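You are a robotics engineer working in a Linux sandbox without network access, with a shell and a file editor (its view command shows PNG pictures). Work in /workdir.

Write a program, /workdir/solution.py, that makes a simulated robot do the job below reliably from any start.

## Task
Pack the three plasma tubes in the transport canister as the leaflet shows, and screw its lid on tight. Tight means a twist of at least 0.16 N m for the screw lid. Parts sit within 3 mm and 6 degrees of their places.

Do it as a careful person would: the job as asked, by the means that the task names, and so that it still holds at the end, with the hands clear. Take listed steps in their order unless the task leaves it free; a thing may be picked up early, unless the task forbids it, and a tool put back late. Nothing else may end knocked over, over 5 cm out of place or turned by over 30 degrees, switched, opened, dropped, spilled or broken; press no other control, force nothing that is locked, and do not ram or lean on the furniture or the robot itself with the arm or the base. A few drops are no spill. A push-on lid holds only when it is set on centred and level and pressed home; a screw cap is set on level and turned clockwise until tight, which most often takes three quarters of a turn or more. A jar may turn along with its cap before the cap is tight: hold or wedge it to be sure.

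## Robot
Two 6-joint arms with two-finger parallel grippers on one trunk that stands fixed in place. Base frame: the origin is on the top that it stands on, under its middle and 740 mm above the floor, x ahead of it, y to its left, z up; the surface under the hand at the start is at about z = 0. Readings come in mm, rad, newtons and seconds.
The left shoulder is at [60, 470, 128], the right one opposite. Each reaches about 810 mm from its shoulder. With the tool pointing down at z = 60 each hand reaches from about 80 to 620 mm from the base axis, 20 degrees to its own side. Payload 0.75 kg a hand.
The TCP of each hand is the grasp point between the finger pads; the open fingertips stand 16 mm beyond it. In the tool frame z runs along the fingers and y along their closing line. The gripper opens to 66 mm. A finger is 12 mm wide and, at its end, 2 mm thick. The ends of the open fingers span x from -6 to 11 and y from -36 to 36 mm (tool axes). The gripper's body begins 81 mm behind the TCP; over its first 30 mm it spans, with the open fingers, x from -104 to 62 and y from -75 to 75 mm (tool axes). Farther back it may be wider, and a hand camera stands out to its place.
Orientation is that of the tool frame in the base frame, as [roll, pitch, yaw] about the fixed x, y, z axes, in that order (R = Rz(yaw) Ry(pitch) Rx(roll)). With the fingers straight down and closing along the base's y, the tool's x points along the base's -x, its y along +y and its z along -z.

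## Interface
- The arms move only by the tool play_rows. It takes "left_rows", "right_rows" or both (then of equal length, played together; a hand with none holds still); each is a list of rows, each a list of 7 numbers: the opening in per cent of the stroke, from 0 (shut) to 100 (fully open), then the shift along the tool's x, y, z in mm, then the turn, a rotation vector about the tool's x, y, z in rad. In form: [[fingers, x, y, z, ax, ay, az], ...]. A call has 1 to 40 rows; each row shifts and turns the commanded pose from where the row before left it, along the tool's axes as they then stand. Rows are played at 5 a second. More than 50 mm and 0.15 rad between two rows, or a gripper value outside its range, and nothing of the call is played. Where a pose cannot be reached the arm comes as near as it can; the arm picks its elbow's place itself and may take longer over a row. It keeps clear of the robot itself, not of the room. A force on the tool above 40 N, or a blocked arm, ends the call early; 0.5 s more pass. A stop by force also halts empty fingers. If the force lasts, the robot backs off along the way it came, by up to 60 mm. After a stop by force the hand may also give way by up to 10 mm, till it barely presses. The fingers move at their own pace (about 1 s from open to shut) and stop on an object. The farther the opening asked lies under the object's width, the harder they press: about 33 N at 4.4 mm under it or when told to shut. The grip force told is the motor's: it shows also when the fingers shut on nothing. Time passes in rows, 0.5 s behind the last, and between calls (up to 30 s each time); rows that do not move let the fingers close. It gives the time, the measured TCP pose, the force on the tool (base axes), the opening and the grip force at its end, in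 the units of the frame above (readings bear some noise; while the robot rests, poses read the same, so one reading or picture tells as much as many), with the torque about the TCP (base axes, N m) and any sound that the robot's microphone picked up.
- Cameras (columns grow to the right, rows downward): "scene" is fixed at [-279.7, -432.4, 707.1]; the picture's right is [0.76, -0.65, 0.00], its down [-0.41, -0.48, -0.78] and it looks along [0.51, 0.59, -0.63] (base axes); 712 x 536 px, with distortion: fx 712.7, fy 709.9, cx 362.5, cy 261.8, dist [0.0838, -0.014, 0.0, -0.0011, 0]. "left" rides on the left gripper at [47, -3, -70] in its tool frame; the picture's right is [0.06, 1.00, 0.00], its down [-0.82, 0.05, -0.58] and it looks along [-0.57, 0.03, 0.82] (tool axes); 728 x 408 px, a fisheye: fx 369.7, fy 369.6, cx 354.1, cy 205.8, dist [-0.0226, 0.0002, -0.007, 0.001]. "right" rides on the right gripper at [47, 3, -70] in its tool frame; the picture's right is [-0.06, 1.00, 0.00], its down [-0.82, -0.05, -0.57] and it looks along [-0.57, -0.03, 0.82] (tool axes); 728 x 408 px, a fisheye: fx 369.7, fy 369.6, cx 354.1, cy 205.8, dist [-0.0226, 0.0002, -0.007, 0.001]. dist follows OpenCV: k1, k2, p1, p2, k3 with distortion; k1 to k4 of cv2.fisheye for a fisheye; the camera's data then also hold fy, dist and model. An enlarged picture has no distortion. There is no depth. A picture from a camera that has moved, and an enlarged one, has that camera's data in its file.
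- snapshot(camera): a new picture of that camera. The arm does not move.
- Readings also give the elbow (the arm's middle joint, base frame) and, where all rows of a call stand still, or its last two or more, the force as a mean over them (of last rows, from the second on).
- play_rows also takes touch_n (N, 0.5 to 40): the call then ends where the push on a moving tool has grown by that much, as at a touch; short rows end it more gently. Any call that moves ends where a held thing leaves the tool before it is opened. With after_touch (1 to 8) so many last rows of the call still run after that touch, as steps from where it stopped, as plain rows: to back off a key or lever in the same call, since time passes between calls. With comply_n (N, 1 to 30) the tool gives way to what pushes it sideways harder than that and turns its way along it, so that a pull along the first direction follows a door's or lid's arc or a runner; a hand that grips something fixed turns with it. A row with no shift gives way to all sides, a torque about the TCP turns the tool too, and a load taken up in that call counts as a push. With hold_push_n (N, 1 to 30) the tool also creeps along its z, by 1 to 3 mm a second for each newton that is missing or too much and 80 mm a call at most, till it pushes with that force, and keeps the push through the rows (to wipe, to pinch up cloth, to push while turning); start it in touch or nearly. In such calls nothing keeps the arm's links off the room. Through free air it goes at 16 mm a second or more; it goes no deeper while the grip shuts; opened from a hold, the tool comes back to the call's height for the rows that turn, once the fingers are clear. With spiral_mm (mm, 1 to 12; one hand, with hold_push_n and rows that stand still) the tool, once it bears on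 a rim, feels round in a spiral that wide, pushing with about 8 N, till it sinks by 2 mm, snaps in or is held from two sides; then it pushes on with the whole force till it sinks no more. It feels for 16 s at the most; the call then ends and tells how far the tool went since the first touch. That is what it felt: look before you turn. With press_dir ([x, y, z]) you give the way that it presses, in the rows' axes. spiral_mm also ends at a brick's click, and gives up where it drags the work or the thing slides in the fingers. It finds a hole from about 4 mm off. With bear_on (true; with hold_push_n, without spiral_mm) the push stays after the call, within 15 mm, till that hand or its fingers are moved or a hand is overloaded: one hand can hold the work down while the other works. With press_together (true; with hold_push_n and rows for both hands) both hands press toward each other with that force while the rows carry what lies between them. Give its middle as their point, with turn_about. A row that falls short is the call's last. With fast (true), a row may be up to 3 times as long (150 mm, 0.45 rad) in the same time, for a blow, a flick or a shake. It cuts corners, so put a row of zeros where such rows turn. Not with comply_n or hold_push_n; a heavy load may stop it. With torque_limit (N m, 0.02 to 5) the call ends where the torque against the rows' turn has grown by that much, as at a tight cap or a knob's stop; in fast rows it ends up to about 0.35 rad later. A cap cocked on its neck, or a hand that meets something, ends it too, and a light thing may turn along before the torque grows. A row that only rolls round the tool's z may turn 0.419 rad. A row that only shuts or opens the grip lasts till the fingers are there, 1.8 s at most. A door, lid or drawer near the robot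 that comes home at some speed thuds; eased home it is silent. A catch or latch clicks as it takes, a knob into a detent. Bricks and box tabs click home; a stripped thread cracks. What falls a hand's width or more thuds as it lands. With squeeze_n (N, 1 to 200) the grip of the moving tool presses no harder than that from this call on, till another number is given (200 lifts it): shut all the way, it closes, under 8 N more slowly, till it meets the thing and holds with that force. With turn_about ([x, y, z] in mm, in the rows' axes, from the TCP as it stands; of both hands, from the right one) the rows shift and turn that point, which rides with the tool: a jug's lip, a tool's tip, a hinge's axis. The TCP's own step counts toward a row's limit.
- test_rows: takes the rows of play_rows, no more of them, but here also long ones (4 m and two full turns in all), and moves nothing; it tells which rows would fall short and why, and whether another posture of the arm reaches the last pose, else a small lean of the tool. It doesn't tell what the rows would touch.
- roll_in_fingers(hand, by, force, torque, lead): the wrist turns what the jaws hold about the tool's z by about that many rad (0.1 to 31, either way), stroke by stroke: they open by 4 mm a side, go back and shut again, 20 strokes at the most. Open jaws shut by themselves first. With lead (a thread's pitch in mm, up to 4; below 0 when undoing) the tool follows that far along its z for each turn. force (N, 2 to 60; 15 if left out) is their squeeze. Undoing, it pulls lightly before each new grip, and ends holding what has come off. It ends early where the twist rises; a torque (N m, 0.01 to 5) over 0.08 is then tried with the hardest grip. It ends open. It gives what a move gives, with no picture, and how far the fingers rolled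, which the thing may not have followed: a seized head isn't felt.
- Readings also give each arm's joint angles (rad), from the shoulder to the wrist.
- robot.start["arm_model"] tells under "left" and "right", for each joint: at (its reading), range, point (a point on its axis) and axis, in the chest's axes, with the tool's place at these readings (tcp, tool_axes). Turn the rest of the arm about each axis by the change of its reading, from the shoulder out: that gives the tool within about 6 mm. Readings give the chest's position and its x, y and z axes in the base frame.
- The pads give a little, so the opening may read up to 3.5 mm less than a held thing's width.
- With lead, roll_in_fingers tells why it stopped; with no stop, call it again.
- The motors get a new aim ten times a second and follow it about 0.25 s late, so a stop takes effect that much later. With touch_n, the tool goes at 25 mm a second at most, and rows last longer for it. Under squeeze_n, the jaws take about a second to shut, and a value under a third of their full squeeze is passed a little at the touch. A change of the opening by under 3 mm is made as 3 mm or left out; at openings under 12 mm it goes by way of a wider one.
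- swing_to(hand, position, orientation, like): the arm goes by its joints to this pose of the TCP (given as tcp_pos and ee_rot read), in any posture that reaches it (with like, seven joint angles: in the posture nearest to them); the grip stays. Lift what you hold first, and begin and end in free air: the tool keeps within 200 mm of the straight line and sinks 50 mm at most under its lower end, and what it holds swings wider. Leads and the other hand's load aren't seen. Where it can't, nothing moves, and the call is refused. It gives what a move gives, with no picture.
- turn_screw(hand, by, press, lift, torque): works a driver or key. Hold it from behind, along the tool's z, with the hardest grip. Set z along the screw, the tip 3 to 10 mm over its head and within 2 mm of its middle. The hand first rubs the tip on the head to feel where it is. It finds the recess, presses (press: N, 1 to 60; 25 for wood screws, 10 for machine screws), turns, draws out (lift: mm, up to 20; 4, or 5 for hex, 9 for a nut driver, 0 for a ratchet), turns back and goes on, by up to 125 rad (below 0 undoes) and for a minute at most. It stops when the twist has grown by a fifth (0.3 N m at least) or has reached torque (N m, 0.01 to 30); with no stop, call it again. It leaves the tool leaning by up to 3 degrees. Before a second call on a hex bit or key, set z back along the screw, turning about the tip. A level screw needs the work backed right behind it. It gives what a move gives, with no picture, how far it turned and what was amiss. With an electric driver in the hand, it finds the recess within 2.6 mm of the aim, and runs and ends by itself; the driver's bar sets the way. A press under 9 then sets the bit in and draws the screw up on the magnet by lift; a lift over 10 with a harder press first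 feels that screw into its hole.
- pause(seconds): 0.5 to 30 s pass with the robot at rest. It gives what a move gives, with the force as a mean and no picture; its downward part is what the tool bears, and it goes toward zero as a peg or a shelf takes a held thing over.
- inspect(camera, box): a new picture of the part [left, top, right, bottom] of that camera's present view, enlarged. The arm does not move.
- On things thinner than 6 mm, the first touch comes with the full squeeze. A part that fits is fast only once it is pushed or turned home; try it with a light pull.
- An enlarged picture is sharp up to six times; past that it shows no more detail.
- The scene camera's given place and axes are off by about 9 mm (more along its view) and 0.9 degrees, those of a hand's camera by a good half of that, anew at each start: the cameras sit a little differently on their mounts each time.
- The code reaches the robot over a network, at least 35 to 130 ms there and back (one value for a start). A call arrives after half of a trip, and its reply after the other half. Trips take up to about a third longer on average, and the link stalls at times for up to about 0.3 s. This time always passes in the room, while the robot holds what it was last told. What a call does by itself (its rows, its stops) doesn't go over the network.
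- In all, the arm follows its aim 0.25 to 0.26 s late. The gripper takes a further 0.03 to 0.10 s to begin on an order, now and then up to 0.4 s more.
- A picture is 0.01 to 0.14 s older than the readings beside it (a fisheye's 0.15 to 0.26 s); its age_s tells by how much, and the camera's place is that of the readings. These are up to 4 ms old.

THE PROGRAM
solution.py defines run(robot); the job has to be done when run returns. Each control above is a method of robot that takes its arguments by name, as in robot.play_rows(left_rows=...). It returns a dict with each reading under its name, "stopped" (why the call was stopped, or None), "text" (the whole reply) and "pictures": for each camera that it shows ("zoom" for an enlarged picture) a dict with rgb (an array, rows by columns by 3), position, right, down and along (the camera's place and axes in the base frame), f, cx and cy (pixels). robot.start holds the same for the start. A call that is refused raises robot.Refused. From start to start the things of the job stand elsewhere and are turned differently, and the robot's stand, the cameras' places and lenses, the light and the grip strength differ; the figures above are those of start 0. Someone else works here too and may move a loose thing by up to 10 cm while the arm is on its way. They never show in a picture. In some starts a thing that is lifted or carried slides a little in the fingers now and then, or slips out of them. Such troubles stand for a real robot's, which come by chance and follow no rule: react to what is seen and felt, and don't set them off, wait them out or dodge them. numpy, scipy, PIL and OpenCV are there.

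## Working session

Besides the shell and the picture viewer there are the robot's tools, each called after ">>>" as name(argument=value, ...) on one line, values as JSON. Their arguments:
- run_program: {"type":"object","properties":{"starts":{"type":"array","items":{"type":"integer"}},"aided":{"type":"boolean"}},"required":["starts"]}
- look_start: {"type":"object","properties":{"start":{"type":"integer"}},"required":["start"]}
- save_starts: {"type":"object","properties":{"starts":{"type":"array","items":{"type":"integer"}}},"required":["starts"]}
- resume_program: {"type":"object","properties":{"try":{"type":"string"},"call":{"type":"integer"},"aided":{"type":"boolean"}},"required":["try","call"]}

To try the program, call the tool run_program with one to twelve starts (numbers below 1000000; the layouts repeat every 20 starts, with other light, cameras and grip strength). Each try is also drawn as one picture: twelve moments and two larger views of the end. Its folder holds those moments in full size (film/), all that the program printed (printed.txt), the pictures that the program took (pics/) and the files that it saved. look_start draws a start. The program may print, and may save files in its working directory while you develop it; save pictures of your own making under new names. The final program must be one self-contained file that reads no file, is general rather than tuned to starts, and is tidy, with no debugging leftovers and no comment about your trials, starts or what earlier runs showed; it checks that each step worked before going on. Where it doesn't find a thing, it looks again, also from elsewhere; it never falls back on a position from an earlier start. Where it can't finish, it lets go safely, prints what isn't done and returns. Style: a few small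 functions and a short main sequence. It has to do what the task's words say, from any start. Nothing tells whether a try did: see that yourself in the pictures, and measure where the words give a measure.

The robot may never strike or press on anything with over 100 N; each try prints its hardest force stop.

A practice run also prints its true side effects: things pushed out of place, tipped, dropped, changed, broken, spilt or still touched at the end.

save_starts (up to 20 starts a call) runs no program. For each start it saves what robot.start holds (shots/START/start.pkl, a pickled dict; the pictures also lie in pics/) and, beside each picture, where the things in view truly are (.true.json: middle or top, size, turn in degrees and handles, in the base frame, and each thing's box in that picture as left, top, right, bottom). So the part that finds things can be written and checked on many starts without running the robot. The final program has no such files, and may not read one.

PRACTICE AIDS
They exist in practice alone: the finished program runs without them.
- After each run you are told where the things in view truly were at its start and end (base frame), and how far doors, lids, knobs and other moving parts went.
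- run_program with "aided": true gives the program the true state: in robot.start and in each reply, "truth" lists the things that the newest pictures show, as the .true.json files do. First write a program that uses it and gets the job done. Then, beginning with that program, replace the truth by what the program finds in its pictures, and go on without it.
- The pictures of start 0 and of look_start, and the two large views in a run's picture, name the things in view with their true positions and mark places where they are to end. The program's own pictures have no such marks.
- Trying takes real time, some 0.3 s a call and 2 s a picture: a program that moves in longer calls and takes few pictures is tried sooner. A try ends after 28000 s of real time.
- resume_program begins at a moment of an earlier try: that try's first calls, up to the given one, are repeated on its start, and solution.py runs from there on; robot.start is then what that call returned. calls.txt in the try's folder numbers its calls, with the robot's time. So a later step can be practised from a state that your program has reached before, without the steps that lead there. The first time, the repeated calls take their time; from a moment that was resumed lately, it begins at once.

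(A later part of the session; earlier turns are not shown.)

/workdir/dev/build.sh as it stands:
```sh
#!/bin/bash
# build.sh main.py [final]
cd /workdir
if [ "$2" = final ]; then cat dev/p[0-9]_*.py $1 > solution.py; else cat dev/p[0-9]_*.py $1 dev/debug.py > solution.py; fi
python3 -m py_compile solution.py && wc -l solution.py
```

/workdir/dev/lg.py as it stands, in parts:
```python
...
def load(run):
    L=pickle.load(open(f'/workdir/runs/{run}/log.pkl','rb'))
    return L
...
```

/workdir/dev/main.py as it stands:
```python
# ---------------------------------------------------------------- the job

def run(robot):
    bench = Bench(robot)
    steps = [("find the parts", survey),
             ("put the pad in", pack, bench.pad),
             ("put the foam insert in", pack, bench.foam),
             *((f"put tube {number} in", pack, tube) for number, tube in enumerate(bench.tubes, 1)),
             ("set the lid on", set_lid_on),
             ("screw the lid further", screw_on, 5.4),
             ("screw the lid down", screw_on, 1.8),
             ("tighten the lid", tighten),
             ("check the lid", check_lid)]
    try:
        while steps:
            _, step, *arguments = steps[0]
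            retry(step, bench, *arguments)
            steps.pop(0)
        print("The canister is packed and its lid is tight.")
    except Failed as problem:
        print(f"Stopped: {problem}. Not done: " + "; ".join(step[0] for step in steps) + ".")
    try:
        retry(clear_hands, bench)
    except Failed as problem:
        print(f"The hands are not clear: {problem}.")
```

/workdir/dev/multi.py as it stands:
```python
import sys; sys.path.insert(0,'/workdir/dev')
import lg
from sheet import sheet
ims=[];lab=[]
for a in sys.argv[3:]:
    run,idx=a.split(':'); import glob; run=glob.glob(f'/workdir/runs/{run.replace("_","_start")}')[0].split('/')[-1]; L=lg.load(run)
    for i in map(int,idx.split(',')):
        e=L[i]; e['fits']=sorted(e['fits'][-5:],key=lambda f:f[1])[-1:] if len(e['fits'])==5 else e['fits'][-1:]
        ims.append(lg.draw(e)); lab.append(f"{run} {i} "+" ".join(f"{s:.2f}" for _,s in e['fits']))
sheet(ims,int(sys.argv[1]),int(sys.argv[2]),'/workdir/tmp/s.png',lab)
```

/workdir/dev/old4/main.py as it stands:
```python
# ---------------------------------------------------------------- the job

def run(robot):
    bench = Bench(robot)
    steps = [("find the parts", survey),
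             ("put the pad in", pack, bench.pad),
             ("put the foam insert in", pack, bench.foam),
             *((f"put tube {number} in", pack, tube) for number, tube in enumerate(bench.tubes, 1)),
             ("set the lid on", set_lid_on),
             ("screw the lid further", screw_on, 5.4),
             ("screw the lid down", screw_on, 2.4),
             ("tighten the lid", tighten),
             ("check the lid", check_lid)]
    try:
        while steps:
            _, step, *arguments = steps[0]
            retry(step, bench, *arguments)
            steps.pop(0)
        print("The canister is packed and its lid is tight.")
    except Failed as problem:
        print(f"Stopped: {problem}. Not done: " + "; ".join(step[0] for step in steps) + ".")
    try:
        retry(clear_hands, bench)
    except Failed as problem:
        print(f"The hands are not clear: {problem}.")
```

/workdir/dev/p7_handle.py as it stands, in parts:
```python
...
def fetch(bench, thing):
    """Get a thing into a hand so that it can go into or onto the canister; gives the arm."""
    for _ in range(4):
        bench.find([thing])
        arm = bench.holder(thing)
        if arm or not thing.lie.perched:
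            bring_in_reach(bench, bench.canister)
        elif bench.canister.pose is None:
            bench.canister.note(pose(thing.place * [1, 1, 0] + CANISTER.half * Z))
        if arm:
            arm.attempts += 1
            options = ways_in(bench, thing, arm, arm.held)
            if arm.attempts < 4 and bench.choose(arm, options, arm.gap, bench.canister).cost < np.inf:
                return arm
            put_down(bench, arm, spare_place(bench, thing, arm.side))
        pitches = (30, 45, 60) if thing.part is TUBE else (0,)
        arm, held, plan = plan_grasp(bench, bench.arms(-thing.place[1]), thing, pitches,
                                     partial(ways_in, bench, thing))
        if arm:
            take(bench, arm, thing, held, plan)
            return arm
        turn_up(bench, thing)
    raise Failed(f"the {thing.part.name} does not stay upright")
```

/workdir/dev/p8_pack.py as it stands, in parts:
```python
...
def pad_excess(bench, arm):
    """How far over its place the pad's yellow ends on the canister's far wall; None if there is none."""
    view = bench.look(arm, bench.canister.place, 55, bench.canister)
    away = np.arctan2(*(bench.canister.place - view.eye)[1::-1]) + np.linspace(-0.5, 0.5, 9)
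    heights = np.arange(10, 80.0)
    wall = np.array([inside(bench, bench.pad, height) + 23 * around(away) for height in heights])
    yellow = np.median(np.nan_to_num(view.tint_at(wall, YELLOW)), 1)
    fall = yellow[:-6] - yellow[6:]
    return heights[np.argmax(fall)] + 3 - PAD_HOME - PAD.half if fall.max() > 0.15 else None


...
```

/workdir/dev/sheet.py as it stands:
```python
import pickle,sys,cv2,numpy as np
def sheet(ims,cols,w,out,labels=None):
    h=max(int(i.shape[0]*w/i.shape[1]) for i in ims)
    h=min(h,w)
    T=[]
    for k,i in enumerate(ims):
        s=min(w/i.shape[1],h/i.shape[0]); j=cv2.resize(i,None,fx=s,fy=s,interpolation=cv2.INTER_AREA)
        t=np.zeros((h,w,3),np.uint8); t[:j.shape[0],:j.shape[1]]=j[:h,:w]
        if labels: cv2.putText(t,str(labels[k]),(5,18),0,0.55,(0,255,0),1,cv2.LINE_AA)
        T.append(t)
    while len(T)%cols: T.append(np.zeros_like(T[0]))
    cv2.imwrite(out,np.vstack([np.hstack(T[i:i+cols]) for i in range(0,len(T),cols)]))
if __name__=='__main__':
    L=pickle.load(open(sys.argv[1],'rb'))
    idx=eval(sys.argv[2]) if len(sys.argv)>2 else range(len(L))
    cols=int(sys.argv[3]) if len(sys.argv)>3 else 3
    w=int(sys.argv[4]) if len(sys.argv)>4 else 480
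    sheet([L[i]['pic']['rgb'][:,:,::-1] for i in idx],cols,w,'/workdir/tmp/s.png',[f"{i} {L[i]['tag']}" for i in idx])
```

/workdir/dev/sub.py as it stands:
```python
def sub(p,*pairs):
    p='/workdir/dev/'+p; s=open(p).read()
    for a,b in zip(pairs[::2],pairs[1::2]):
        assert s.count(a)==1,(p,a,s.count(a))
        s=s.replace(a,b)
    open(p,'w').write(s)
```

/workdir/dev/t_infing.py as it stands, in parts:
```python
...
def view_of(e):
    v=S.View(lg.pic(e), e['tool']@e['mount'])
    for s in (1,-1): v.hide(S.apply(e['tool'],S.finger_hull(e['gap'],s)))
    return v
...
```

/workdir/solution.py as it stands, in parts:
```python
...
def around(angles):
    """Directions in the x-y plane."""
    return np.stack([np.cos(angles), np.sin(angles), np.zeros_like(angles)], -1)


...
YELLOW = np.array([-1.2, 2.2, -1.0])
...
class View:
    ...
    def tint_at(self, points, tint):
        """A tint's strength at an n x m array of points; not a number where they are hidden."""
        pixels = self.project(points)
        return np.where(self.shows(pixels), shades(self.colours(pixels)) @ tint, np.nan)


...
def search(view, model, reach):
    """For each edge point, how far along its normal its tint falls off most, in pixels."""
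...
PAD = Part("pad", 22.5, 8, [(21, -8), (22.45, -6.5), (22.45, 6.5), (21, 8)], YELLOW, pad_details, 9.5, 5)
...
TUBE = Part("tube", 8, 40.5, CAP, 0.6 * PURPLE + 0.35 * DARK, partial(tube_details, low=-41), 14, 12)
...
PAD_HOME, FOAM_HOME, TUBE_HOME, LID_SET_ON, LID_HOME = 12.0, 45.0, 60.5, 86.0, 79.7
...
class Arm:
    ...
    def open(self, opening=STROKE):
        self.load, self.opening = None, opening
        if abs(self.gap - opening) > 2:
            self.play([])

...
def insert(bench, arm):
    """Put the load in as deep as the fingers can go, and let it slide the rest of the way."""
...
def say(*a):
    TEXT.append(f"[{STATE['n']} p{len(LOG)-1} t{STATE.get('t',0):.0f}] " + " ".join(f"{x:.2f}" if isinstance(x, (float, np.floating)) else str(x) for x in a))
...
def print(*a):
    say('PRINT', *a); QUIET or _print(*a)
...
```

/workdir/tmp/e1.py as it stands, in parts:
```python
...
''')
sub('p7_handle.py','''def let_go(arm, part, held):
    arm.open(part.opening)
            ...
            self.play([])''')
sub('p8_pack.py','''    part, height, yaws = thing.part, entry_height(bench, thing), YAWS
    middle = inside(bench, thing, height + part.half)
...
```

```bash
cd /workdir; sed -n '30,175p' runs/054_start3/say.txt | cut -c1-190
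```

```text
[72 p28 t162] leaflet left [307.75  38.63] -16.07
[76 p30 t169]   see tube [104.8 167.9  49.7] ax[-0.    0.01  1.  ] 0.91 1.00  T[103.0, 170.0, 51.0] t0 y-90.0
[78 p31 t172]   see tube [143.9 168.1  49.5] ax[0.05 0.01 1.  ] 0.98 0.91  T[143.0, 170.0, 51.0] t0 y-90.0
[80 p32 t175]   see tube [ 64.  168.4  49. ] ax[ 0.04 -0.01  1.  ] 0.94 1.00  T[63.0, 170.0, 51.0] t0 y-90.0
[82 p33 t178]   see pad [ 21.4 262.5  17.6] ax[-0.  0.  1.] 0.99 1.00  T[20.0, 264.0, 18.0] t0 y94.0
[84 p34 t185]   see foam insert [203.8 273.4  32.8] ax[ 0.25 -0.    0.97] 0.96 1.00  T[203.0, 276.0, 30.0] t16 y45.0
[86 p35 t189] STEP pad pack
[90 p36 t196]   see pad [ 21.3 262.5  17.8] ax[0. 0. 1.] 1.00 1.00  T[20.0, 264.0, 18.0] t0 y94.0
[93 p36 t203]   gripped left pad gap 42.80 cost 1.42 bend 1 off [ 1.2  -0.32  0.25] q [ 1.75 -0.22  2.53 -0.04  0.85  1.16]
[98 p37 t214]   load [ 4.3  0.  14.7] ax[ 0.01 -0.   -1.  ] 0.99 0.82 gap 42.80
[99 p38 t214]   see canister [118.9 -18.1  30.8] ax[-0.    0.01  1.  ] 0.96 1.00  T[117.0, -16.0, 31.0] t0 y-97.0
[103 p38 t222]   hover [0.29 0.18 7.5 ]
[104 p38 t224]   lowered [0.93 0.14 0.01] [0.7, -3.6, 4.7]
[110 p39 t233]   see canister [119.1 -17.6  31.1] ax[0. 0. 1.] 0.99 1.00  T[117.0, -16.0, 31.0] t0 y-97.0
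[111 p40 t233]   excess pad 50.00 T[117.0, -16.0, 12.0] t0 y66.0
[111 p40 t233] PRINT the pad is not in the canister; trying again
[115 p42 t242]   see pad [117.1 -16.7  69. ] ax[-0.37 -0.01  0.93] 0.50 1.00  T[117.0, -16.0, 12.0] t0 y66.0
[120 p44 t259]   see pad [116.9 -17.3  67.8] ax[-0.72 -0.27  0.63] 0.50 1.00  T[117.0, -16.0, 12.0] t0 y66.0
[125 p46 t277]   see pad [122.4 -20.2  59.6] ax[-0.55  0.06  0.83] 0.53 1.00  T[117.0, -16.0, 12.0] t0 y66.0
[131 p48 t298]   see pad [119.  -17.4  62.8] ax[-0.12 -0.79  0.61] 0.55 1.00  T[117.0, -16.0, 12.0] t0 y66.0
[136 p50 t315]   see pad [117.2 -16.6  69.5] ax[-0.37 -0.    0.93] 0.49 1.00  T[117.0, -16.0, 12.0] t0 y66.0
[141 p52 t332]   see pad [118.8 -16.5  62.5] ax[-0.77 -0.18  0.62] 0.62 1.00  T[117.0, -16.0, 12.0] t0 y66.0
[146 p54 t349]   see pad [123.  -19.3  60.7] ax[0.39 0.54 0.74] 0.39 1.00  T[117.0, -16.0, 12.0] t0 y66.0
[152 p56 t371]   see pad [120.8 -17.2  65.5] ax[-0.16  0.12  0.98] 0.52 1.00  T[117.0, -16.0, 12.0] t0 y66.0
[152 p56 t371] PRINT not found: pad; looking in the canister
[155 p57 t386]   see canister [119.6 -17.2  30.9] ax[0. 0. 1.] 1.00 1.00  T[117.0, -16.0, 31.0] t0 y-97.0
[156 p58 t386]   excess pad -5.00 T[117.0, -16.0, 12.0] t0 y66.0
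[156 p58 t386] STEP foam insert pack
[161 p59 t397]   see foam insert [205.3 275.3  32.6] ax[0.28 0.01 0.96] 0.88 1.00  T[203.0, 276.0, 30.0] t16 y45.0
[164 p59 t404]   gripped left foam insert gap 38.80 cost 0.36 bend 1 off [-0.53  0.48 -2.39] q [ 0.77 -0.04  2.26  0.18  1.15 -0.97]
[169 p59 t416] DROP at [204.58   9.5   43.85]
[172 p59 t425] PRINT the foam insert has left the fingers; looking in the canister
[176 p60 t431]   see canister [119.5 -17.8  31.7] ax[0.   0.01 1.  ] 0.94 0.65  T[117.0, -16.0, 31.0] t0 y-97.0
[178 p62 t431]   holes 10.05
[181 p63 t446]   see canister [119.3 -16.2  30. ] ax[-0.   -0.01  1.  ] 0.94 0.51  T[117.0, -16.0, 31.0] t0 y-97.0
[183 p65 t446]   holes 14.01
[186 p66 t460]   see canister [119.1 -18.4  31.1] ax[-0.    0.01  1.  ] 0.93 0.67  T[117.0, -16.0, 31.0] t0 y-97.0
[188 p68 t460]   holes 70.28
[191 p69 t476]   see canister [119.3 -16.2  29.9] ax[-0.   -0.01  1.  ] 0.92 0.58  T[117.0, -16.0, 31.0] t0 y-97.0
[193 p71 t476]   holes 97.24
[193 p71 t476]   excess foam insert None T[212.0, 31.0, 23.0] t90 y-27.0
[193 p71 t476] PRINT the foam insert is not in the canister; trying again
[198 p73 t493]   see foam insert [212.   29.9  24.8] ax[0.44 0.9  0.01] 0.93 1.00  T[212.0, 31.0, 23.0] t90 y-27.0
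[203 p74 t505]   see foam insert [214.5  29.1  24.7] ax[ 0.45  0.89 -0.01] 0.88 1.00  T[212.0, 31.0, 23.0] t90 y-27.0
[210 p74 t519]   gripped left foam insert gap 37.50 cost 2.14 bend 1 off [ 2.68  1.39 -2.79] q [0.95 0.42 1.94 1.12 0.8  1.16]
[215 p75 t531]   load [1.4 0.1 8. ] ax[-0.7   0.   -0.72] 1.00 0.78 gap 35.60
[222 p75 t545]   stood
[227 p76 t555]   see foam insert [231.1 294.7  27.1] ax[-0.01 -0.01  1.  ] 0.90 1.00  T[229.0, 297.0, 25.0] t0 y-30.0
[235 p76 t569]   gripped left foam insert gap 38.40 cost 0.35 bend 1 off [-0.9   0.94 -0.87] q [ 0.81 -0.18  2.4  -0.06  0.95  2.35]
[240 p77 t580]   load [ 4.3  0.  29. ] ax[-0.01  0.   -1.  ] 1.00 0.80 gap 35.60
[241 p78 t580]   see canister [119.5 -18.3  30.6] ax[-0.    0.01  1.  ] 0.98 1.00  T[117.0, -16.0, 31.0] t0 y-97.0
[250 p78 t596]   hover [-0.88  0.54  9.66]
[252 p78 t600]   lowered [ 0.13 -0.03  0.46] [-0.5, -2.4, 4.0]
[254 p78 t604]   hover [-2.26  0.02 25.31]
[257 p78 t610]   lowered [ 0.49 -1.38  0.16] [0.7, -2.3, 4.7]
[263 p79 t620]   see canister [123.  -17.   31.9] ax[-0.    0.01  1.  ] 0.88 0.64  T[121.0, -15.0, 31.0] t0 y-95.0
[265 p81 t620]   holes 45.71
[265 p81 t620]   excess foam insert -0.06 T[121.0, -16.0, 45.0] t0 y-104.0
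[265 p81 t620] STEP tube pack
[268 p82 t629]   see tube [104.4 168.2  49.4] ax[0.02 0.   1.  ] 0.90 1.00  T[103.0, 170.0, 51.0] t0 y-90.0
[272 p82 t637]   gripped left tube gap 14.60 cost 0.31 bend 1 off [-0.22 -0.15 -0.82] q [ 1.43 -0.05  2.11 -0.04  1.1   1.39]
[278 p82 t652] DROP at [178.07  55.04  50.56]
[281 p82 t659] PRINT the tube has left the fingers; looking in the canister
[284 p83 t664]   see canister [122.8 -16.6  32.8] ax[0.   0.02 1.  ] 0.91 0.59  T[121.0, -15.0, 31.0] t0 y-95.0
[289 p85 t680]   see canister [123.  -15.4  29.6] ax[ 0.01 -0.    1.  ] 0.94 0.61  T[121.0, -15.0, 31.0] t0 y-95.0
[294 p87 t696]   see canister [122.8 -16.1  33.4] ax[-0.    0.02  1.  ] 0.90 0.59  T[121.0, -15.0, 31.0] t0 y-95.0
[298 p89 t710]   see canister [123.5 -14.9  29.9] ax[ 0.01 -0.01  1.  ] 0.87 0.61  T[121.0, -15.0, 31.0] t0 y-95.0
[299 p90 t710]   excess tube None T[171.0, 85.0, 7.0] t89 y-171.0
[299 p90 t710] PRINT the tube is not in the canister; trying again
[304 p92 t728]   see tube [144.6 168.2  49.4] ax[0.03 0.   1.  ] 0.98 1.00  T[143.0, 170.0, 51.0] t0 y-90.0
[306 p93 t732]   see tube [365.9 183.8  50.6] ax[ 0.03 -0.17  0.99] 0.56 1.00  T[171.0, 85.0, 7.0] t89 y-171.0
[308 p94 t737]   see tube [174.1  82.5   6.1] ax[-0.14  0.99 -0.  ] 0.97 1.00  T[171.0, 85.0, 7.0] t89 y-171.0
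[312 p95 t751]   see tube [173.4  83.2   8.3] ax[-0.17  0.99 -0.02] 0.87 1.00  T[171.0, 85.0, 7.0] t89 y-171.0
[317 p95 t762]   gripped left tube gap 14.60 cost 5.26 bend 1 off [ 0.62 -1.22 -0.96] q [ 1.34  0.6   1.5  -0.13  1.56 -0.06]
[322 p96 t773]   load [-25.2   0.2   0.6] ax[ 0.92 -0.    0.4 ] 0.87 0.73 gap 14.60
[328 p96 t786]   stood
[333 p97 t798]   see tube [229.4 300.4   7.8] ax[0.86 0.5  0.03] 0.89 1.00  T[226.0, 302.0, 7.0] t89 y121.0
[336 p97 t804]   gripped left tube gap 14.60 cost 1.71 bend 1 off [-0.36 -0.7  -0.27] q [ 0.19  0.47  2.08  0.55  1.52 -2.79]
[338 p97 t809] STOPPED play_rows stopped in row 5 (left hand): the held thing left the tool; the commanded pose is now the measured one
[339 p97 t811] PRINT the tube has left the fingers; looking in the canister
[344 p98 t820]   see canister [123.6 -16.5  33.1] ax[0.01 0.01 1.  ] 0.89 0.59  T[121.0, -15.0, 31.0] t0 y-95.0
[350 p100 t842]   see canister [123.2 -15.2  29.9] ax[ 0.01 -0.    1.  ] 0.91 0.60  T[121.0, -15.0, 31.0] t0 y-95.0
[355 p102 t859]   see canister [122.8 -17.4  31.9] ax[-0.    0.01  1.  ] 0.88 0.64  T[121.0, -15.0, 31.0] t0 y-95.0
[359 p104 t873]   see canister [122.9 -15.   29.6] ax[ 0.01 -0.01  1.  ] 0.93 0.66  T[121.0, -15.0, 31.0] t0 y-95.0
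[360 p105 t873]   excess tube None T[143.0, 170.0, 51.0] t0 y-90.0
[360 p105 t873] PRINT the tube is not in the canister; trying again
[365 p107 t891]   see tube [193.9 285.8  44.3] ax[0.   0.15 0.99] 0.45 1.00  T[228.0, 301.0, 7.0] t89 y119.0
[367 p108 t895]   see tube [368.6 186.   50. ] ax[ 0.01 -0.23  0.97] 0.62 1.00  T[228.0, 301.0, 7.0] t89 y119.0
[369 p109 t899]   see tube [230.4 299.1   4.9] ax[0.88 0.47 0.06] 0.85 0.89  T[228.0, 301.0, 7.0] t89 y119.0
[373 p110 t915]   see tube [230.6 299.2   8.2] ax[0.88 0.47 0.03] 0.94 1.00  T[228.0, 301.0, 7.0] t89 y119.0
[379 p110 t926]   gripped left tube gap 14.60 cost 3.23 bend 1 off [ 0.15  1.23 -0.65] q [ 0.34  0.12  2.3   0.44  1.09 -2.68]
[381 p110 t931] STOPPED play_rows stopped in row 6 (left hand): the held thing left the tool; the commanded pose is now the measured one
[381 p110 t931] TEXT ['heard: thud']
[382 p110 t934] PRINT the tube has left the fingers; looking in the canister
[386 p111 t941]   see canister [123.3 -16.9  32.6] ax[0.01 0.01 1.  ] 0.92 0.59  T[121.0, -15.0, 31.0] t0 y-95.0
[391 p113 t960]   see canister [123.4 -15.2  29.9] ax[ 0.01 -0.    1.  ] 0.92 0.57  T[121.0, -15.0, 31.0] t0 y-95.0
[396 p115 t977]   see canister [122.6 -16.   33.7] ax[-0.    0.02  1.  ] 0.89 0.59  T[121.0, -15.0, 31.0] t0 y-95.0
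[401 p117 t994]   see canister [123.6 -14.7  30.8] ax[ 0.01 -0.    1.  ] 0.88 0.62  T[121.0, -15.0, 31.0] t0 y-95.0
[402 p118 t994]   excess tube None T[143.0, 170.0, 51.0] t0 y-90.0
[402 p118 t994] PRINT the tube is not in the canister; trying again
[408 p120 t1016]   see tube [225.8 288.9  40.3] ax[0.03 0.06 1.  ] 0.40 1.00  T[257.0, 303.0, 7.0] t89 y-64.0
[410 p121 t1020]   see tube [362.4 183.6  54.3] ax[ 0.06 -0.22  0.97] 0.56 1.00  T[257.0, 303.0, 7.0] t89 y-64.0
[412 p122 t1024]   see tube [259.8 301.3   4.1] ax[0.88 0.46 0.11] 0.89 0.91  T[257.0, 303.0, 7.0] t89 y-64.0
[417 p123 t1042]   see tube [257.4 302.2   5.1] ax[0.9  0.42 0.09] 0.63 1.00  T[257.0, 303.0, 7.0] t89 y-64.0
[424 p123 t1056]   gripped left tube gap 14.60 cost 3.05 bend 1 off [ 1.7  -4.62  1.61] q [ 0.24  0.52  1.91  0.47  1.58 -2.7 ]
[429 p124 t1069]   load [-13.   0.  41.] ax[ 0.51  0.   -0.86] 1.00 0.59 gap 14.60
[430 p125 t1069]   see canister [124.2 -16.8  32.5] ax[-0.    0.01  1.  ] 0.95 0.53  T[121.0, -15.0, 31.0] t0 y-95.0
[431 p126 t1069]   holes 45.88
[437 p126 t1081]   hover [ 0.13  0.47 38.07]
[442 p126 t1092]   lowered [0.49 0.02 0.68] [0.9, -2.6, 5.7]
[447 p127 t1106]   see canister [128.3 -27.5  33.7] ax[0.   0.02 1.  ] 0.88 0.61  T[126.0, -27.0, 31.0] t0 y-94.0
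[450 p129 t1109]   see canister [128.1 -27.6  33.9] ax[-0.    0.02  1.  ] 0.87 0.62  T[126.0, -27.0, 31.0] t0 y-94.0
[454 p131 t1120]   see canister [127.8 -26.9  31. ] ax[-0.01  0.01  1.  ] 0.89 0.52  T[126.0, -27.0, 31.0] t0 y-94.0
[455 p132 t1120]   excess tube None T[178.0, 116.0, 7.0] t89 y59.0
[455 p132 t1120] PRINT the tube is not in the canister; trying again
[460 p134 t1135]   see tube [141.5 120.9  48.8] ax[ 0.05 -0.14  0.99] 0.39 1.00  T[178.0, 116.0, 7.0] t89 y59.0
[462 p135 t1139]   see tube [368.4 183.4  49.5] ax[ 0.04 -0.16  0.99] 0.55 1.00  T[178.0, 116.0, 7.0] t89 y59.0
[464 p136 t1143]   see tube [181.4 114.5   3.6] ax[ 0.94 -0.32  0.09] 0.89 0.95  T[178.0, 116.0, 7.0] t89 y59.0
[468 p137 t1160]   see tube [181.3 113.7   8.5] ax[ 0.95 -0.31  0.03] 0.96 1.00  T[178.0, 116.0, 7.0] t89 y59.0
[473 p137 t1169]   gripped left tube gap 14.60 cost 3.50 bend 1 off [ 0.74 -0.95  0.31] q [ 1.01  0.54  1.6   0.33  1.39 -2.64]
[478 p138 t1188]   load [-25.    0.1  27.9] ax[ 0.87  0.   -0.49] 0.75 0.72 gap 14.60
[479 p139 t1188]   see canister [129.5 -30.2  32.3] ax[-0.01  0.01  1.  ] 0.90 0.58  T[126.0, -27.0, 31.0] t0 y-94.0
[480 p140 t1188]   holes 47.22
[487 p140 t1203]   hover [0.38 0.23 5.59]
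[488 p140 t1204]   lowered [ 0.26 -0.06 -0.35] [1.2, -0.6, 4.9]
[495 p141 t1219]   see canister [128.5 -27.4  34.2] ax[0.01 0.02 1.  ] 0.93 0.59  T[126.0, -27.0, 31.0] t0 y-94.0
[496 p142 t1219]   excess tube -2.07 T[135.0, -18.0, 61.0] t0 y-111.0
[496 p142 t1219] STEP tube pack
[499 p143 t1226]   see tube [144.9 168.8  48.7] ax[ 0.01 -0.02  1.  ] 0.90 1.00  T[143.0, 170.0, 51.0] t0 y-90.0
[504 p143 t1236]   gripped left tube gap 14.60 cost 0.21 bend 1 off [-1.14 -0.15 -0.95] q [ 1.31 -0.02  2.08 -0.04  1.11 -0.03]
[509 p144 t1247]   load [ 3.4  0.6 39.8] ax[ 0.02 -0.02 -1.  ] 0.84 0.70 gap 14.60
[510 p145 t1247]   see canister [128.3 -28.5  32.8] ax[0.   0.01 1.  ] 0.97 0.51  T[126.0, -27.0, 31.0] t0 y-94.0
[511 p146 t1247]   holes 47.40
[514 p146 t1254]   hover [ 0.09  0.17 34.58]
[518 p146 t1261]   lowered [ 1.03  1.09 -4.85] [-1.7, 12.6, -2.2]
[523 p147 t1271]   see canister [128.3 -27.   34.6] ax[-0.    0.02  1.  ] 0.84 0.57  T[127.0, -27.0, 31.0] t0 y-94.0
[524 p148 t1271]   excess tube -3.25 T[115.0, -23.0, 61.0] t0 y-72.0
[524 p148 t1271] STEP tube pack
[527 p149 t1278]   see tube [ 64.8 168.6  49. ] ax[ 0.01 -0.01  1.  ] 0.89 1.00  T[63.0, 170.0, 51.0] t0 y-90.0
[533 p149 t1289]   gripped left tube gap 14.60 cost 0.21 bend 1 off [-0.65 -0.05 -1.88] q [ 1.57 -0.05  2.12 -0.04  1.1   0.49]
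[538 p150 t1300]   load [ 4.   0.  42.5] ax[-0.01  0.   -1.  ] 0.88 0.71 gap 14.60
[539 p151 t1300]   see canister [128.1 -28.3  32.7] ax[0.   0.01 1.  ] 0.94 0.46  T[127.0, -27.0, 31.0] t0 y-94.0
[540 p152 t1300]   holes 45.54
[547 p152 t1314]   hover [ 0.78 -0.36 38.31]
[552 p152 t1323]   lowered [ 0.38  1.   -0.93] [3.2, -19.6, 2.3]
[557 p153 t1337]   see canister [128. -26.  29.] ax[-0.   -0.01  1.  ] 0.85 0.48  T[126.0, -26.0, 31.0] t0 y-95.0
```

```bash
cd /workdir; python3 dev/multi.py 3 520 054_3:40,58,123,124,110,97; python3 dev/t_infing2.py runs/054_start3 2>&1 | tail -1
```

```text
IndexError: list index out of range
```

View /workdir/tmp/s.png

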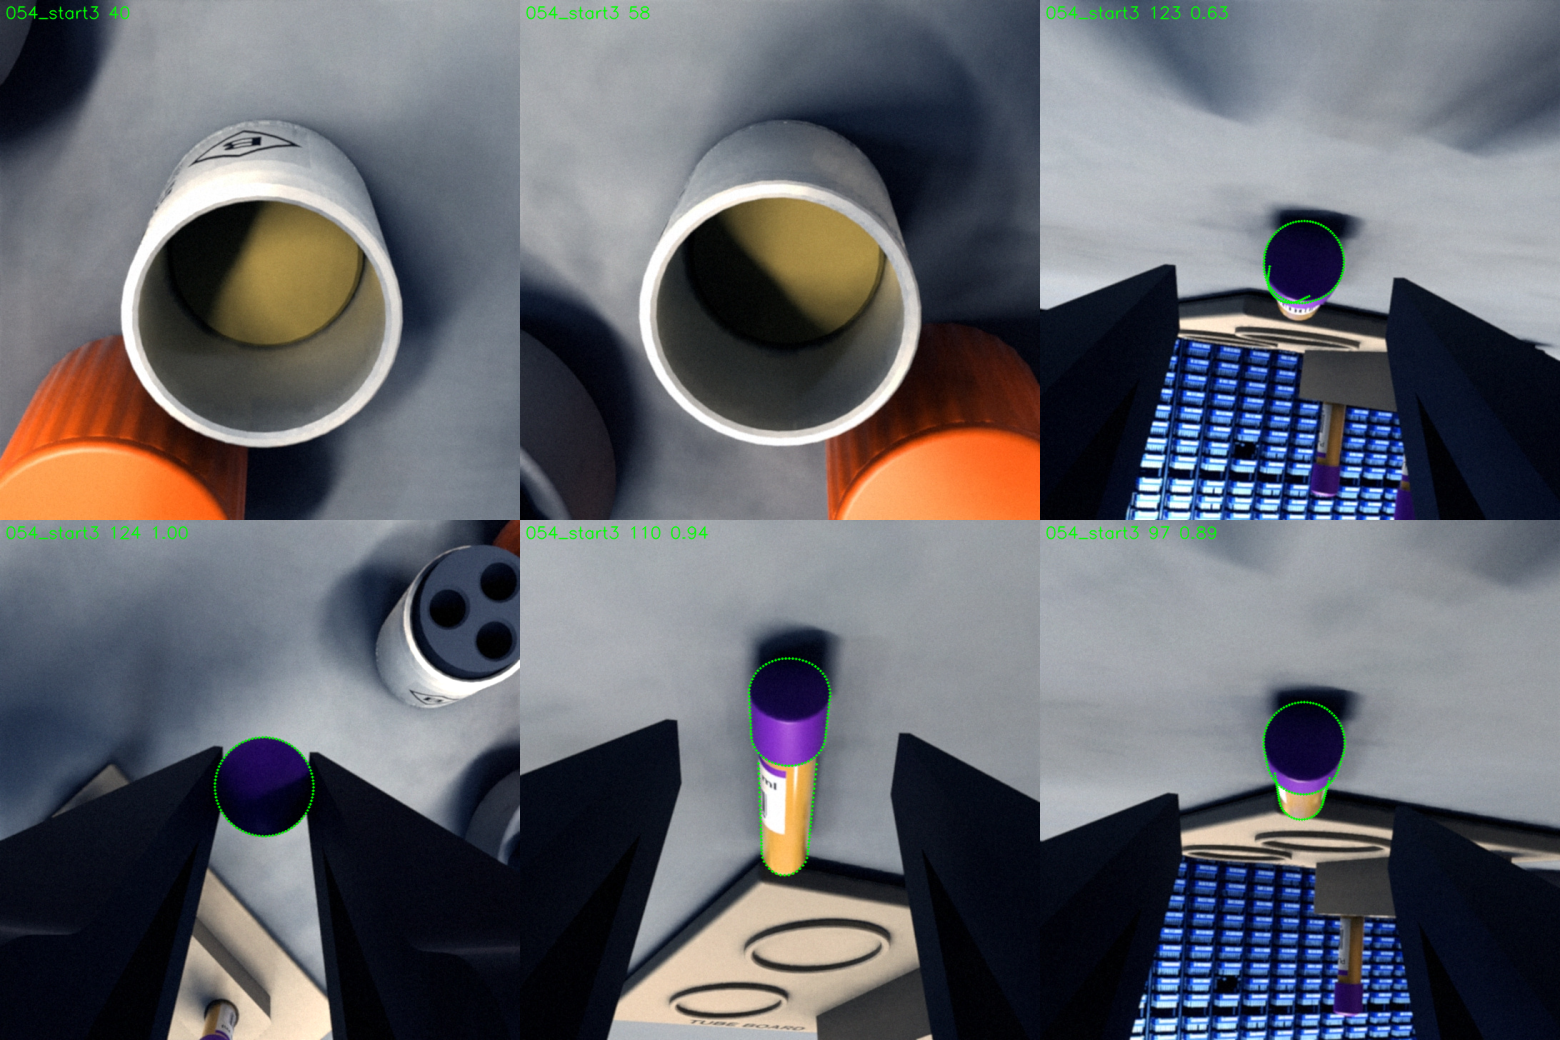

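```bash
cd /workdir; dev/build.sh dev/main.py final; cat > dev/t_padex.py <<'EOF'
import sys,glob,re
sys.path.insert(0,'/workdir'); sys.path.insert(0,'/workdir/dev')
import solution as S, numpy as np, lg, pickle
from t_infing import view_of
rows=[]
for f in sorted(sum((glob.glob(g+'/say.txt') for g in sys.argv[1:]),[])):
    run=f.split('/')[-2]; L=None
    for l in open(f):
        m=re.search(r' p(\d+) t\d+\]\s+excess pad (\S+)(.*)',l)
        if m:
            L=L or lg.load(run); e=L[int(m[1])]
            if 'args' not in e or e['args'][1]!=55: continue
            v=view_of(e); c=e['args'][0]
            away=np.arctan2(*(c-v.eye)[1::-1])+np.linspace(-.5,.5,9); H=np.arange(10,80.)
            wall=np.array([c+(h-31)*S.Z+23*S.around(away) for h in H])
            y=np.median(np.nan_to_num(v.tint_at(wall,S.YELLOW)),1)
            rows.append((run,int(m[1]),m[2],y,m[3]))
pickle.dump(rows,open('/workdir/tmp/padex.pkl','wb'))
EOF
python3 dev/t_padex.py 'runs/04[0-9]_*' 'runs/05*'; python3 - <<'EOF'
import pickle,numpy as np
np.set_printoptions(precision=2,suppress=True,linewidth=220)
rows=pickle.load(open('/workdir/tmp/padex.pkl','rb')); H=np.arange(10,80.)
print(len(rows))
def ex(y):
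    f=y[:-6]-y[6:]; return (H[np.argmax(f)]+3-20,round(f.max(),2))
mins=[]
for run,p,old,y,t in rows:
    a=ex(y); b=ex(np.maximum(y,0)); mins.append(b[1])
    if abs(a[0])>6 or abs(b[0])>6 or b[1]<0.25: print(run,p,old,a,b,t[:30],y[::5])
print(np.percentile(mins,[0,5,25,50,100]))
EOF
```

```text
1721 solution.py
106
040_start16 34 1.00 (np.float64(1.0), np.float64(0.24)) (np.float64(1.0), np.float64(0.24))  T[141.0, 2.0, 12.0] t0 y-69.0 [0.39 0.38 0.18 0.15 0.12 0.1  0.08 0.08 0.07 0.05 0.06 0.03 0.03 0.03]
040_start20 34 -2.00 (np.float64(-3.0), np.float64(0.21)) (np.float64(-3.0), np.float64(0.21))  T[179.0, 16.0, 12.0] t0 y-107 [ 0.29  0.28  0.1   0.11  0.08  0.06  0.04  0.04  0.02  0.03  0.02  0.01 -0.    0.  ]
040_start24 37 -4.00 (np.float64(-4.0), np.float64(0.23)) (np.float64(-5.0), np.float64(0.21))  T[138.0, 2.0, 12.0] t0 y139.0 [0.23 0.19 0.07 0.12 0.13 0.13 0.1  0.12 0.11 0.1  0.09 0.05 0.07 0.07]
040_start8 34 -6.00 (np.float64(-4.0), np.float64(0.28)) (np.float64(-5.0), np.float64(0.21))  T[163.0, 30.0, 12.0] t0 y49.0 [0.19 0.19 0.02 0.1  0.13 0.11 0.1  0.13 0.12 0.11 0.08 0.03 0.07 0.07]
041_start16 34 -2.00 (np.float64(-3.0), np.float64(0.24)) (np.float64(-3.0), np.float64(0.24))  T[141.0, 1.0, 12.0] t0 y-68.0 [0.38 0.37 0.14 0.13 0.11 0.11 0.08 0.08 0.08 0.05 0.07 0.03 0.03 0.03]
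041_start24 37 -5.00 (np.float64(-4.0), np.float64(0.25)) (np.float64(-4.0), np.float64(0.23))  T[138.0, 2.0, 12.0] t0 y141.0 [0.23 0.21 0.06 0.13 0.11 0.11 0.1  0.11 0.1  0.11 0.1  0.05 0.08 0.06]
042_start20 34 -4.00 (np.float64(-4.0), np.float64(0.24)) (np.float64(-4.0), np.float64(0.24))  T[180.0, 17.0, 12.0] t0 y-107 [ 0.3   0.28  0.07  0.08  0.08  0.08  0.05  0.04  0.03  0.03  0.02  0.   -0.    0.  ]
043_start21 34 -4.00 (np.float64(-4.0), np.float64(0.22)) (np.float64(-4.0), np.float64(0.22))  T[171.0, -19.0, 12.0] t0 y-12 [0.2  0.25 0.13 0.14 0.1  0.09 0.08 0.1  0.06 0.05 0.04 0.02 0.04 0.04]
043_start35 35 -5.00 (np.float64(-5.0), np.float64(0.22)) (np.float64(-5.0), np.float64(0.22))  T[143.0, -28.0, 12.0] t0 y-17 [0.33 0.34 0.15 0.16 0.13 0.13 0.1  0.09 0.09 0.07 0.06 0.02 0.01 0.02]
044_start29 45 None (np.float64(-7.0), np.float64(0.03)) (np.float64(-7.0), np.float64(0.0))  T[102.0, 96.0, 8.0] t0 y-156. [-0.01 -0.03 -0.04 -0.04 -0.04 -0.04 -0.04 -0.05 -0.05 -0.04 -0.05 -0.01 -0.02 -0.03]
044_start35 39 None (np.float64(47.0), np.float64(0.04)) (np.float64(47.0), np.float64(0.03))  T[67.0, 139.0, 15.0] t21 y108 [-0.   -0.02 -0.02 -0.02 -0.02 -0.02 -0.04 -0.03 -0.04 -0.04 -0.03  0.02 -0.01 -0.  ]
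044_start35 46 -3.00 (np.float64(-3.0), np.float64(0.2)) (np.float64(-3.0), np.float64(0.2))  T[138.0, -31.0, 12.0] t180 y- [0.38 0.37 0.18 0.18 0.15 0.12 0.1  0.09 0.08 0.06 0.06 0.03 0.02 0.01]
045_start100 34 -3.00 (np.float64(-3.0), np.float64(0.22)) (np.float64(-3.0), np.float64(0.22))   [0.31 0.28 0.09 0.1  0.09 0.07 0.06 0.05 0.03 0.02 0.01 0.02 0.01 0.02]
045_start104 39 -3.00 (np.float64(-3.0), np.float64(0.19)) (np.float64(-3.0), np.float64(0.19))   [0.43 0.43 0.25 0.27 0.27 0.26 0.24 0.19 0.15 0.13 0.1  0.08 0.09 0.1 ]
045_start108 34 -4.00 (np.float64(-5.0), np.float64(0.2)) (np.float64(-4.0), np.float64(0.2))   [0.21 0.17 0.1  0.11 0.1  0.08 0.07 0.06 0.06 0.04 0.04 0.02 0.03 0.03]
045_start109 37 -6.00 (np.float64(-7.0), np.float64(0.3)) (np.float64(-7.0), np.float64(0.3))   [ 0.31  0.12  0.04  0.09  0.08  0.04  0.04  0.02 -0.   -0.    0.    0.   -0.01 -0.01]
046_start113 39 -5.00 (np.float64(-4.0), np.float64(0.2)) (np.float64(-6.0), np.float64(0.19))   [ 0.18  0.01 -0.07  0.03  0.06  0.04  0.04  0.04  0.03  0.04  0.01  0.01 -0.02 -0.02]
046_start115 37 -7.00 (np.float64(-7.0), np.float64(0.32)) (np.float64(-7.0), np.float64(0.32))   [0.34 0.1  0.1  0.14 0.14 0.15 0.13 0.09 0.08 0.05 0.04 0.03 0.01 0.02]
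051_start120 38 -2.00 (np.float64(1.0), np.float64(0.21)) (np.float64(1.0), np.float64(0.21))   [0.38 0.38 0.18 0.15 0.12 0.11 0.1  0.08 0.07 0.05 0.04 0.03 0.02 0.02]
051_start128 38 -3.00 (np.float64(-3.0), np.float64(0.28)) (np.float64(-3.0), np.float64(0.21))   [ 0.26  0.14 -0.07  0.07  0.06  0.07  0.07  0.06  0.05  0.05  0.04  0.03  0.03  0.02]
051_start129 38 -1.00 (np.float64(1.0), np.float64(0.18)) (np.float64(1.0), np.float64(0.18))   [0.42 0.4  0.28 0.21 0.2  0.18 0.17 0.15 0.14 0.12 0.12 0.07 0.1  0.11]
052_start135 38 -2.00 (np.float64(-2.0), np.float64(0.24)) (np.float64(-2.0), np.float64(0.24))   [0.46 0.46 0.27 0.24 0.23 0.21 0.2  0.19 0.15 0.14 0.11 0.06 0.05 0.07]
052_start139 38 -4.00 (np.float64(-4.0), np.float64(0.21)) (np.float64(-4.0), np.float64(0.21))   [0.26 0.24 0.1  0.12 0.09 0.14 0.13 0.12 0.14 0.07 0.09 0.02 0.08 0.07]
053_start1 38 -5.00 (np.float64(-4.0), np.float64(0.25)) (np.float64(-5.0), np.float64(0.23))  T[171.0, -18.0, 12.0] t0 y-12 [0.23 0.24 0.06 0.13 0.12 0.09 0.1  0.07 0.05 0.05 0.07 0.02 0.05 0.05]
053_start14 40 -1.00 (np.float64(-1.0), np.float64(0.2)) (np.float64(-1.0), np.float64(0.2))  T[142.0, 28.0, 12.0] t0 y-118 [0.35 0.38 0.18 0.16 0.15 0.14 0.14 0.13 0.11 0.1  0.11 0.07 0.1  0.08]
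054_start14 41 -2.00 (np.float64(-3.0), np.float64(0.23)) (np.float64(-3.0), np.float64(0.23))  T[131.0, -18.0, 12.0] t0 y-12 [0.39 0.38 0.15 0.21 0.15 0.15 0.14 0.13 0.12 0.1  0.11 0.07 0.1  0.1 ]
054_start3 40 50.00 (np.float64(50.0), np.float64(0.53)) (np.float64(-3.0), np.float64(0.25))  T[117.0, -16.0, 12.0] t0 y66. [ 0.36  0.35  0.11  0.11  0.08  0.08  0.07  0.06  0.04  0.04  0.02  0.   -0.42 -0.52]
054_start3 58 -5.00 (np.float64(-5.0), np.float64(0.27)) (np.float64(-6.0), np.float64(0.22))  T[117.0, -16.0, 12.0] t0 y66. [ 0.22  0.2   0.03  0.1   0.09  0.09  0.07  0.06  0.05  0.03  0.05 -0.   -0.04 -0.05]
[0.   0.2  0.25 0.28 0.4 ]
```

```bash
cd /workdir/dev; cp ../solution.py ../tmp/sol_30.py; timeout 280 python3 t_drop.py 3 tube 0 3 5 8 12 14 17 | tail -8; python3 - <<'EOF'
from sub import sub
sub('p8_pack.py', '''    yellow = np.median(np.nan_to_num(view.tint_at(wall, YELLOW)), 1)
    fall = yellow[:-6] - yellow[6:]
    return heights[np.argmax(fall)] + 3 - PAD_HOME - PAD.half if fall.max() > 0.15 else None
''', '''    yellow = np.median(np.fmax(view.tint_at(wall, YELLOW), 0), 1)
    fall = yellow[:-6] - yellow[6:]
    return heights[np.argmax(fall)] + 3 - PAD_HOME - PAD.half if fall.max() > 0.11 else None
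''')
sub('p7_handle.py', "pitches = (30, 45, 60) if thing.part is TUBE else (0,)", "pitches = (45, 60) if thing.part is TUBE else (0,)")
EOF
./build.sh dev/main.py final; timeout 280 python3 t_drop.py 3 tube 0 3 5 8 12 14 17 | tail -8
```

```text
3 tube [165 -56   8] [-0.5 -0.8] gaps 27 stand 115 leaf 78 no hand gets at the tube 
5 tube [102  27   8] [1. 0.] gaps 22 stand 18 leaf 119 no hand gets at the tube 
17 tube [103 -22   8] [ 0.5 -0.8] gaps 11 stand 29 leaf 133 no hand gets at the tube 
{'tube': (18, 21)}
1721 solution.py
3 tube [165 -56   8] [-0.5 -0.8] gaps 27 stand 115 leaf 78 no hand gets at the tube 
5 tube [102  27   8] [1. 0.] gaps 22 stand 18 leaf 119 no hand gets at the tube 
17 tube [103 -22   8] [ 0.5 -0.8] gaps 11 stand 29 leaf 133 no hand gets at the tube 
{'tube': (18, 21)}
```

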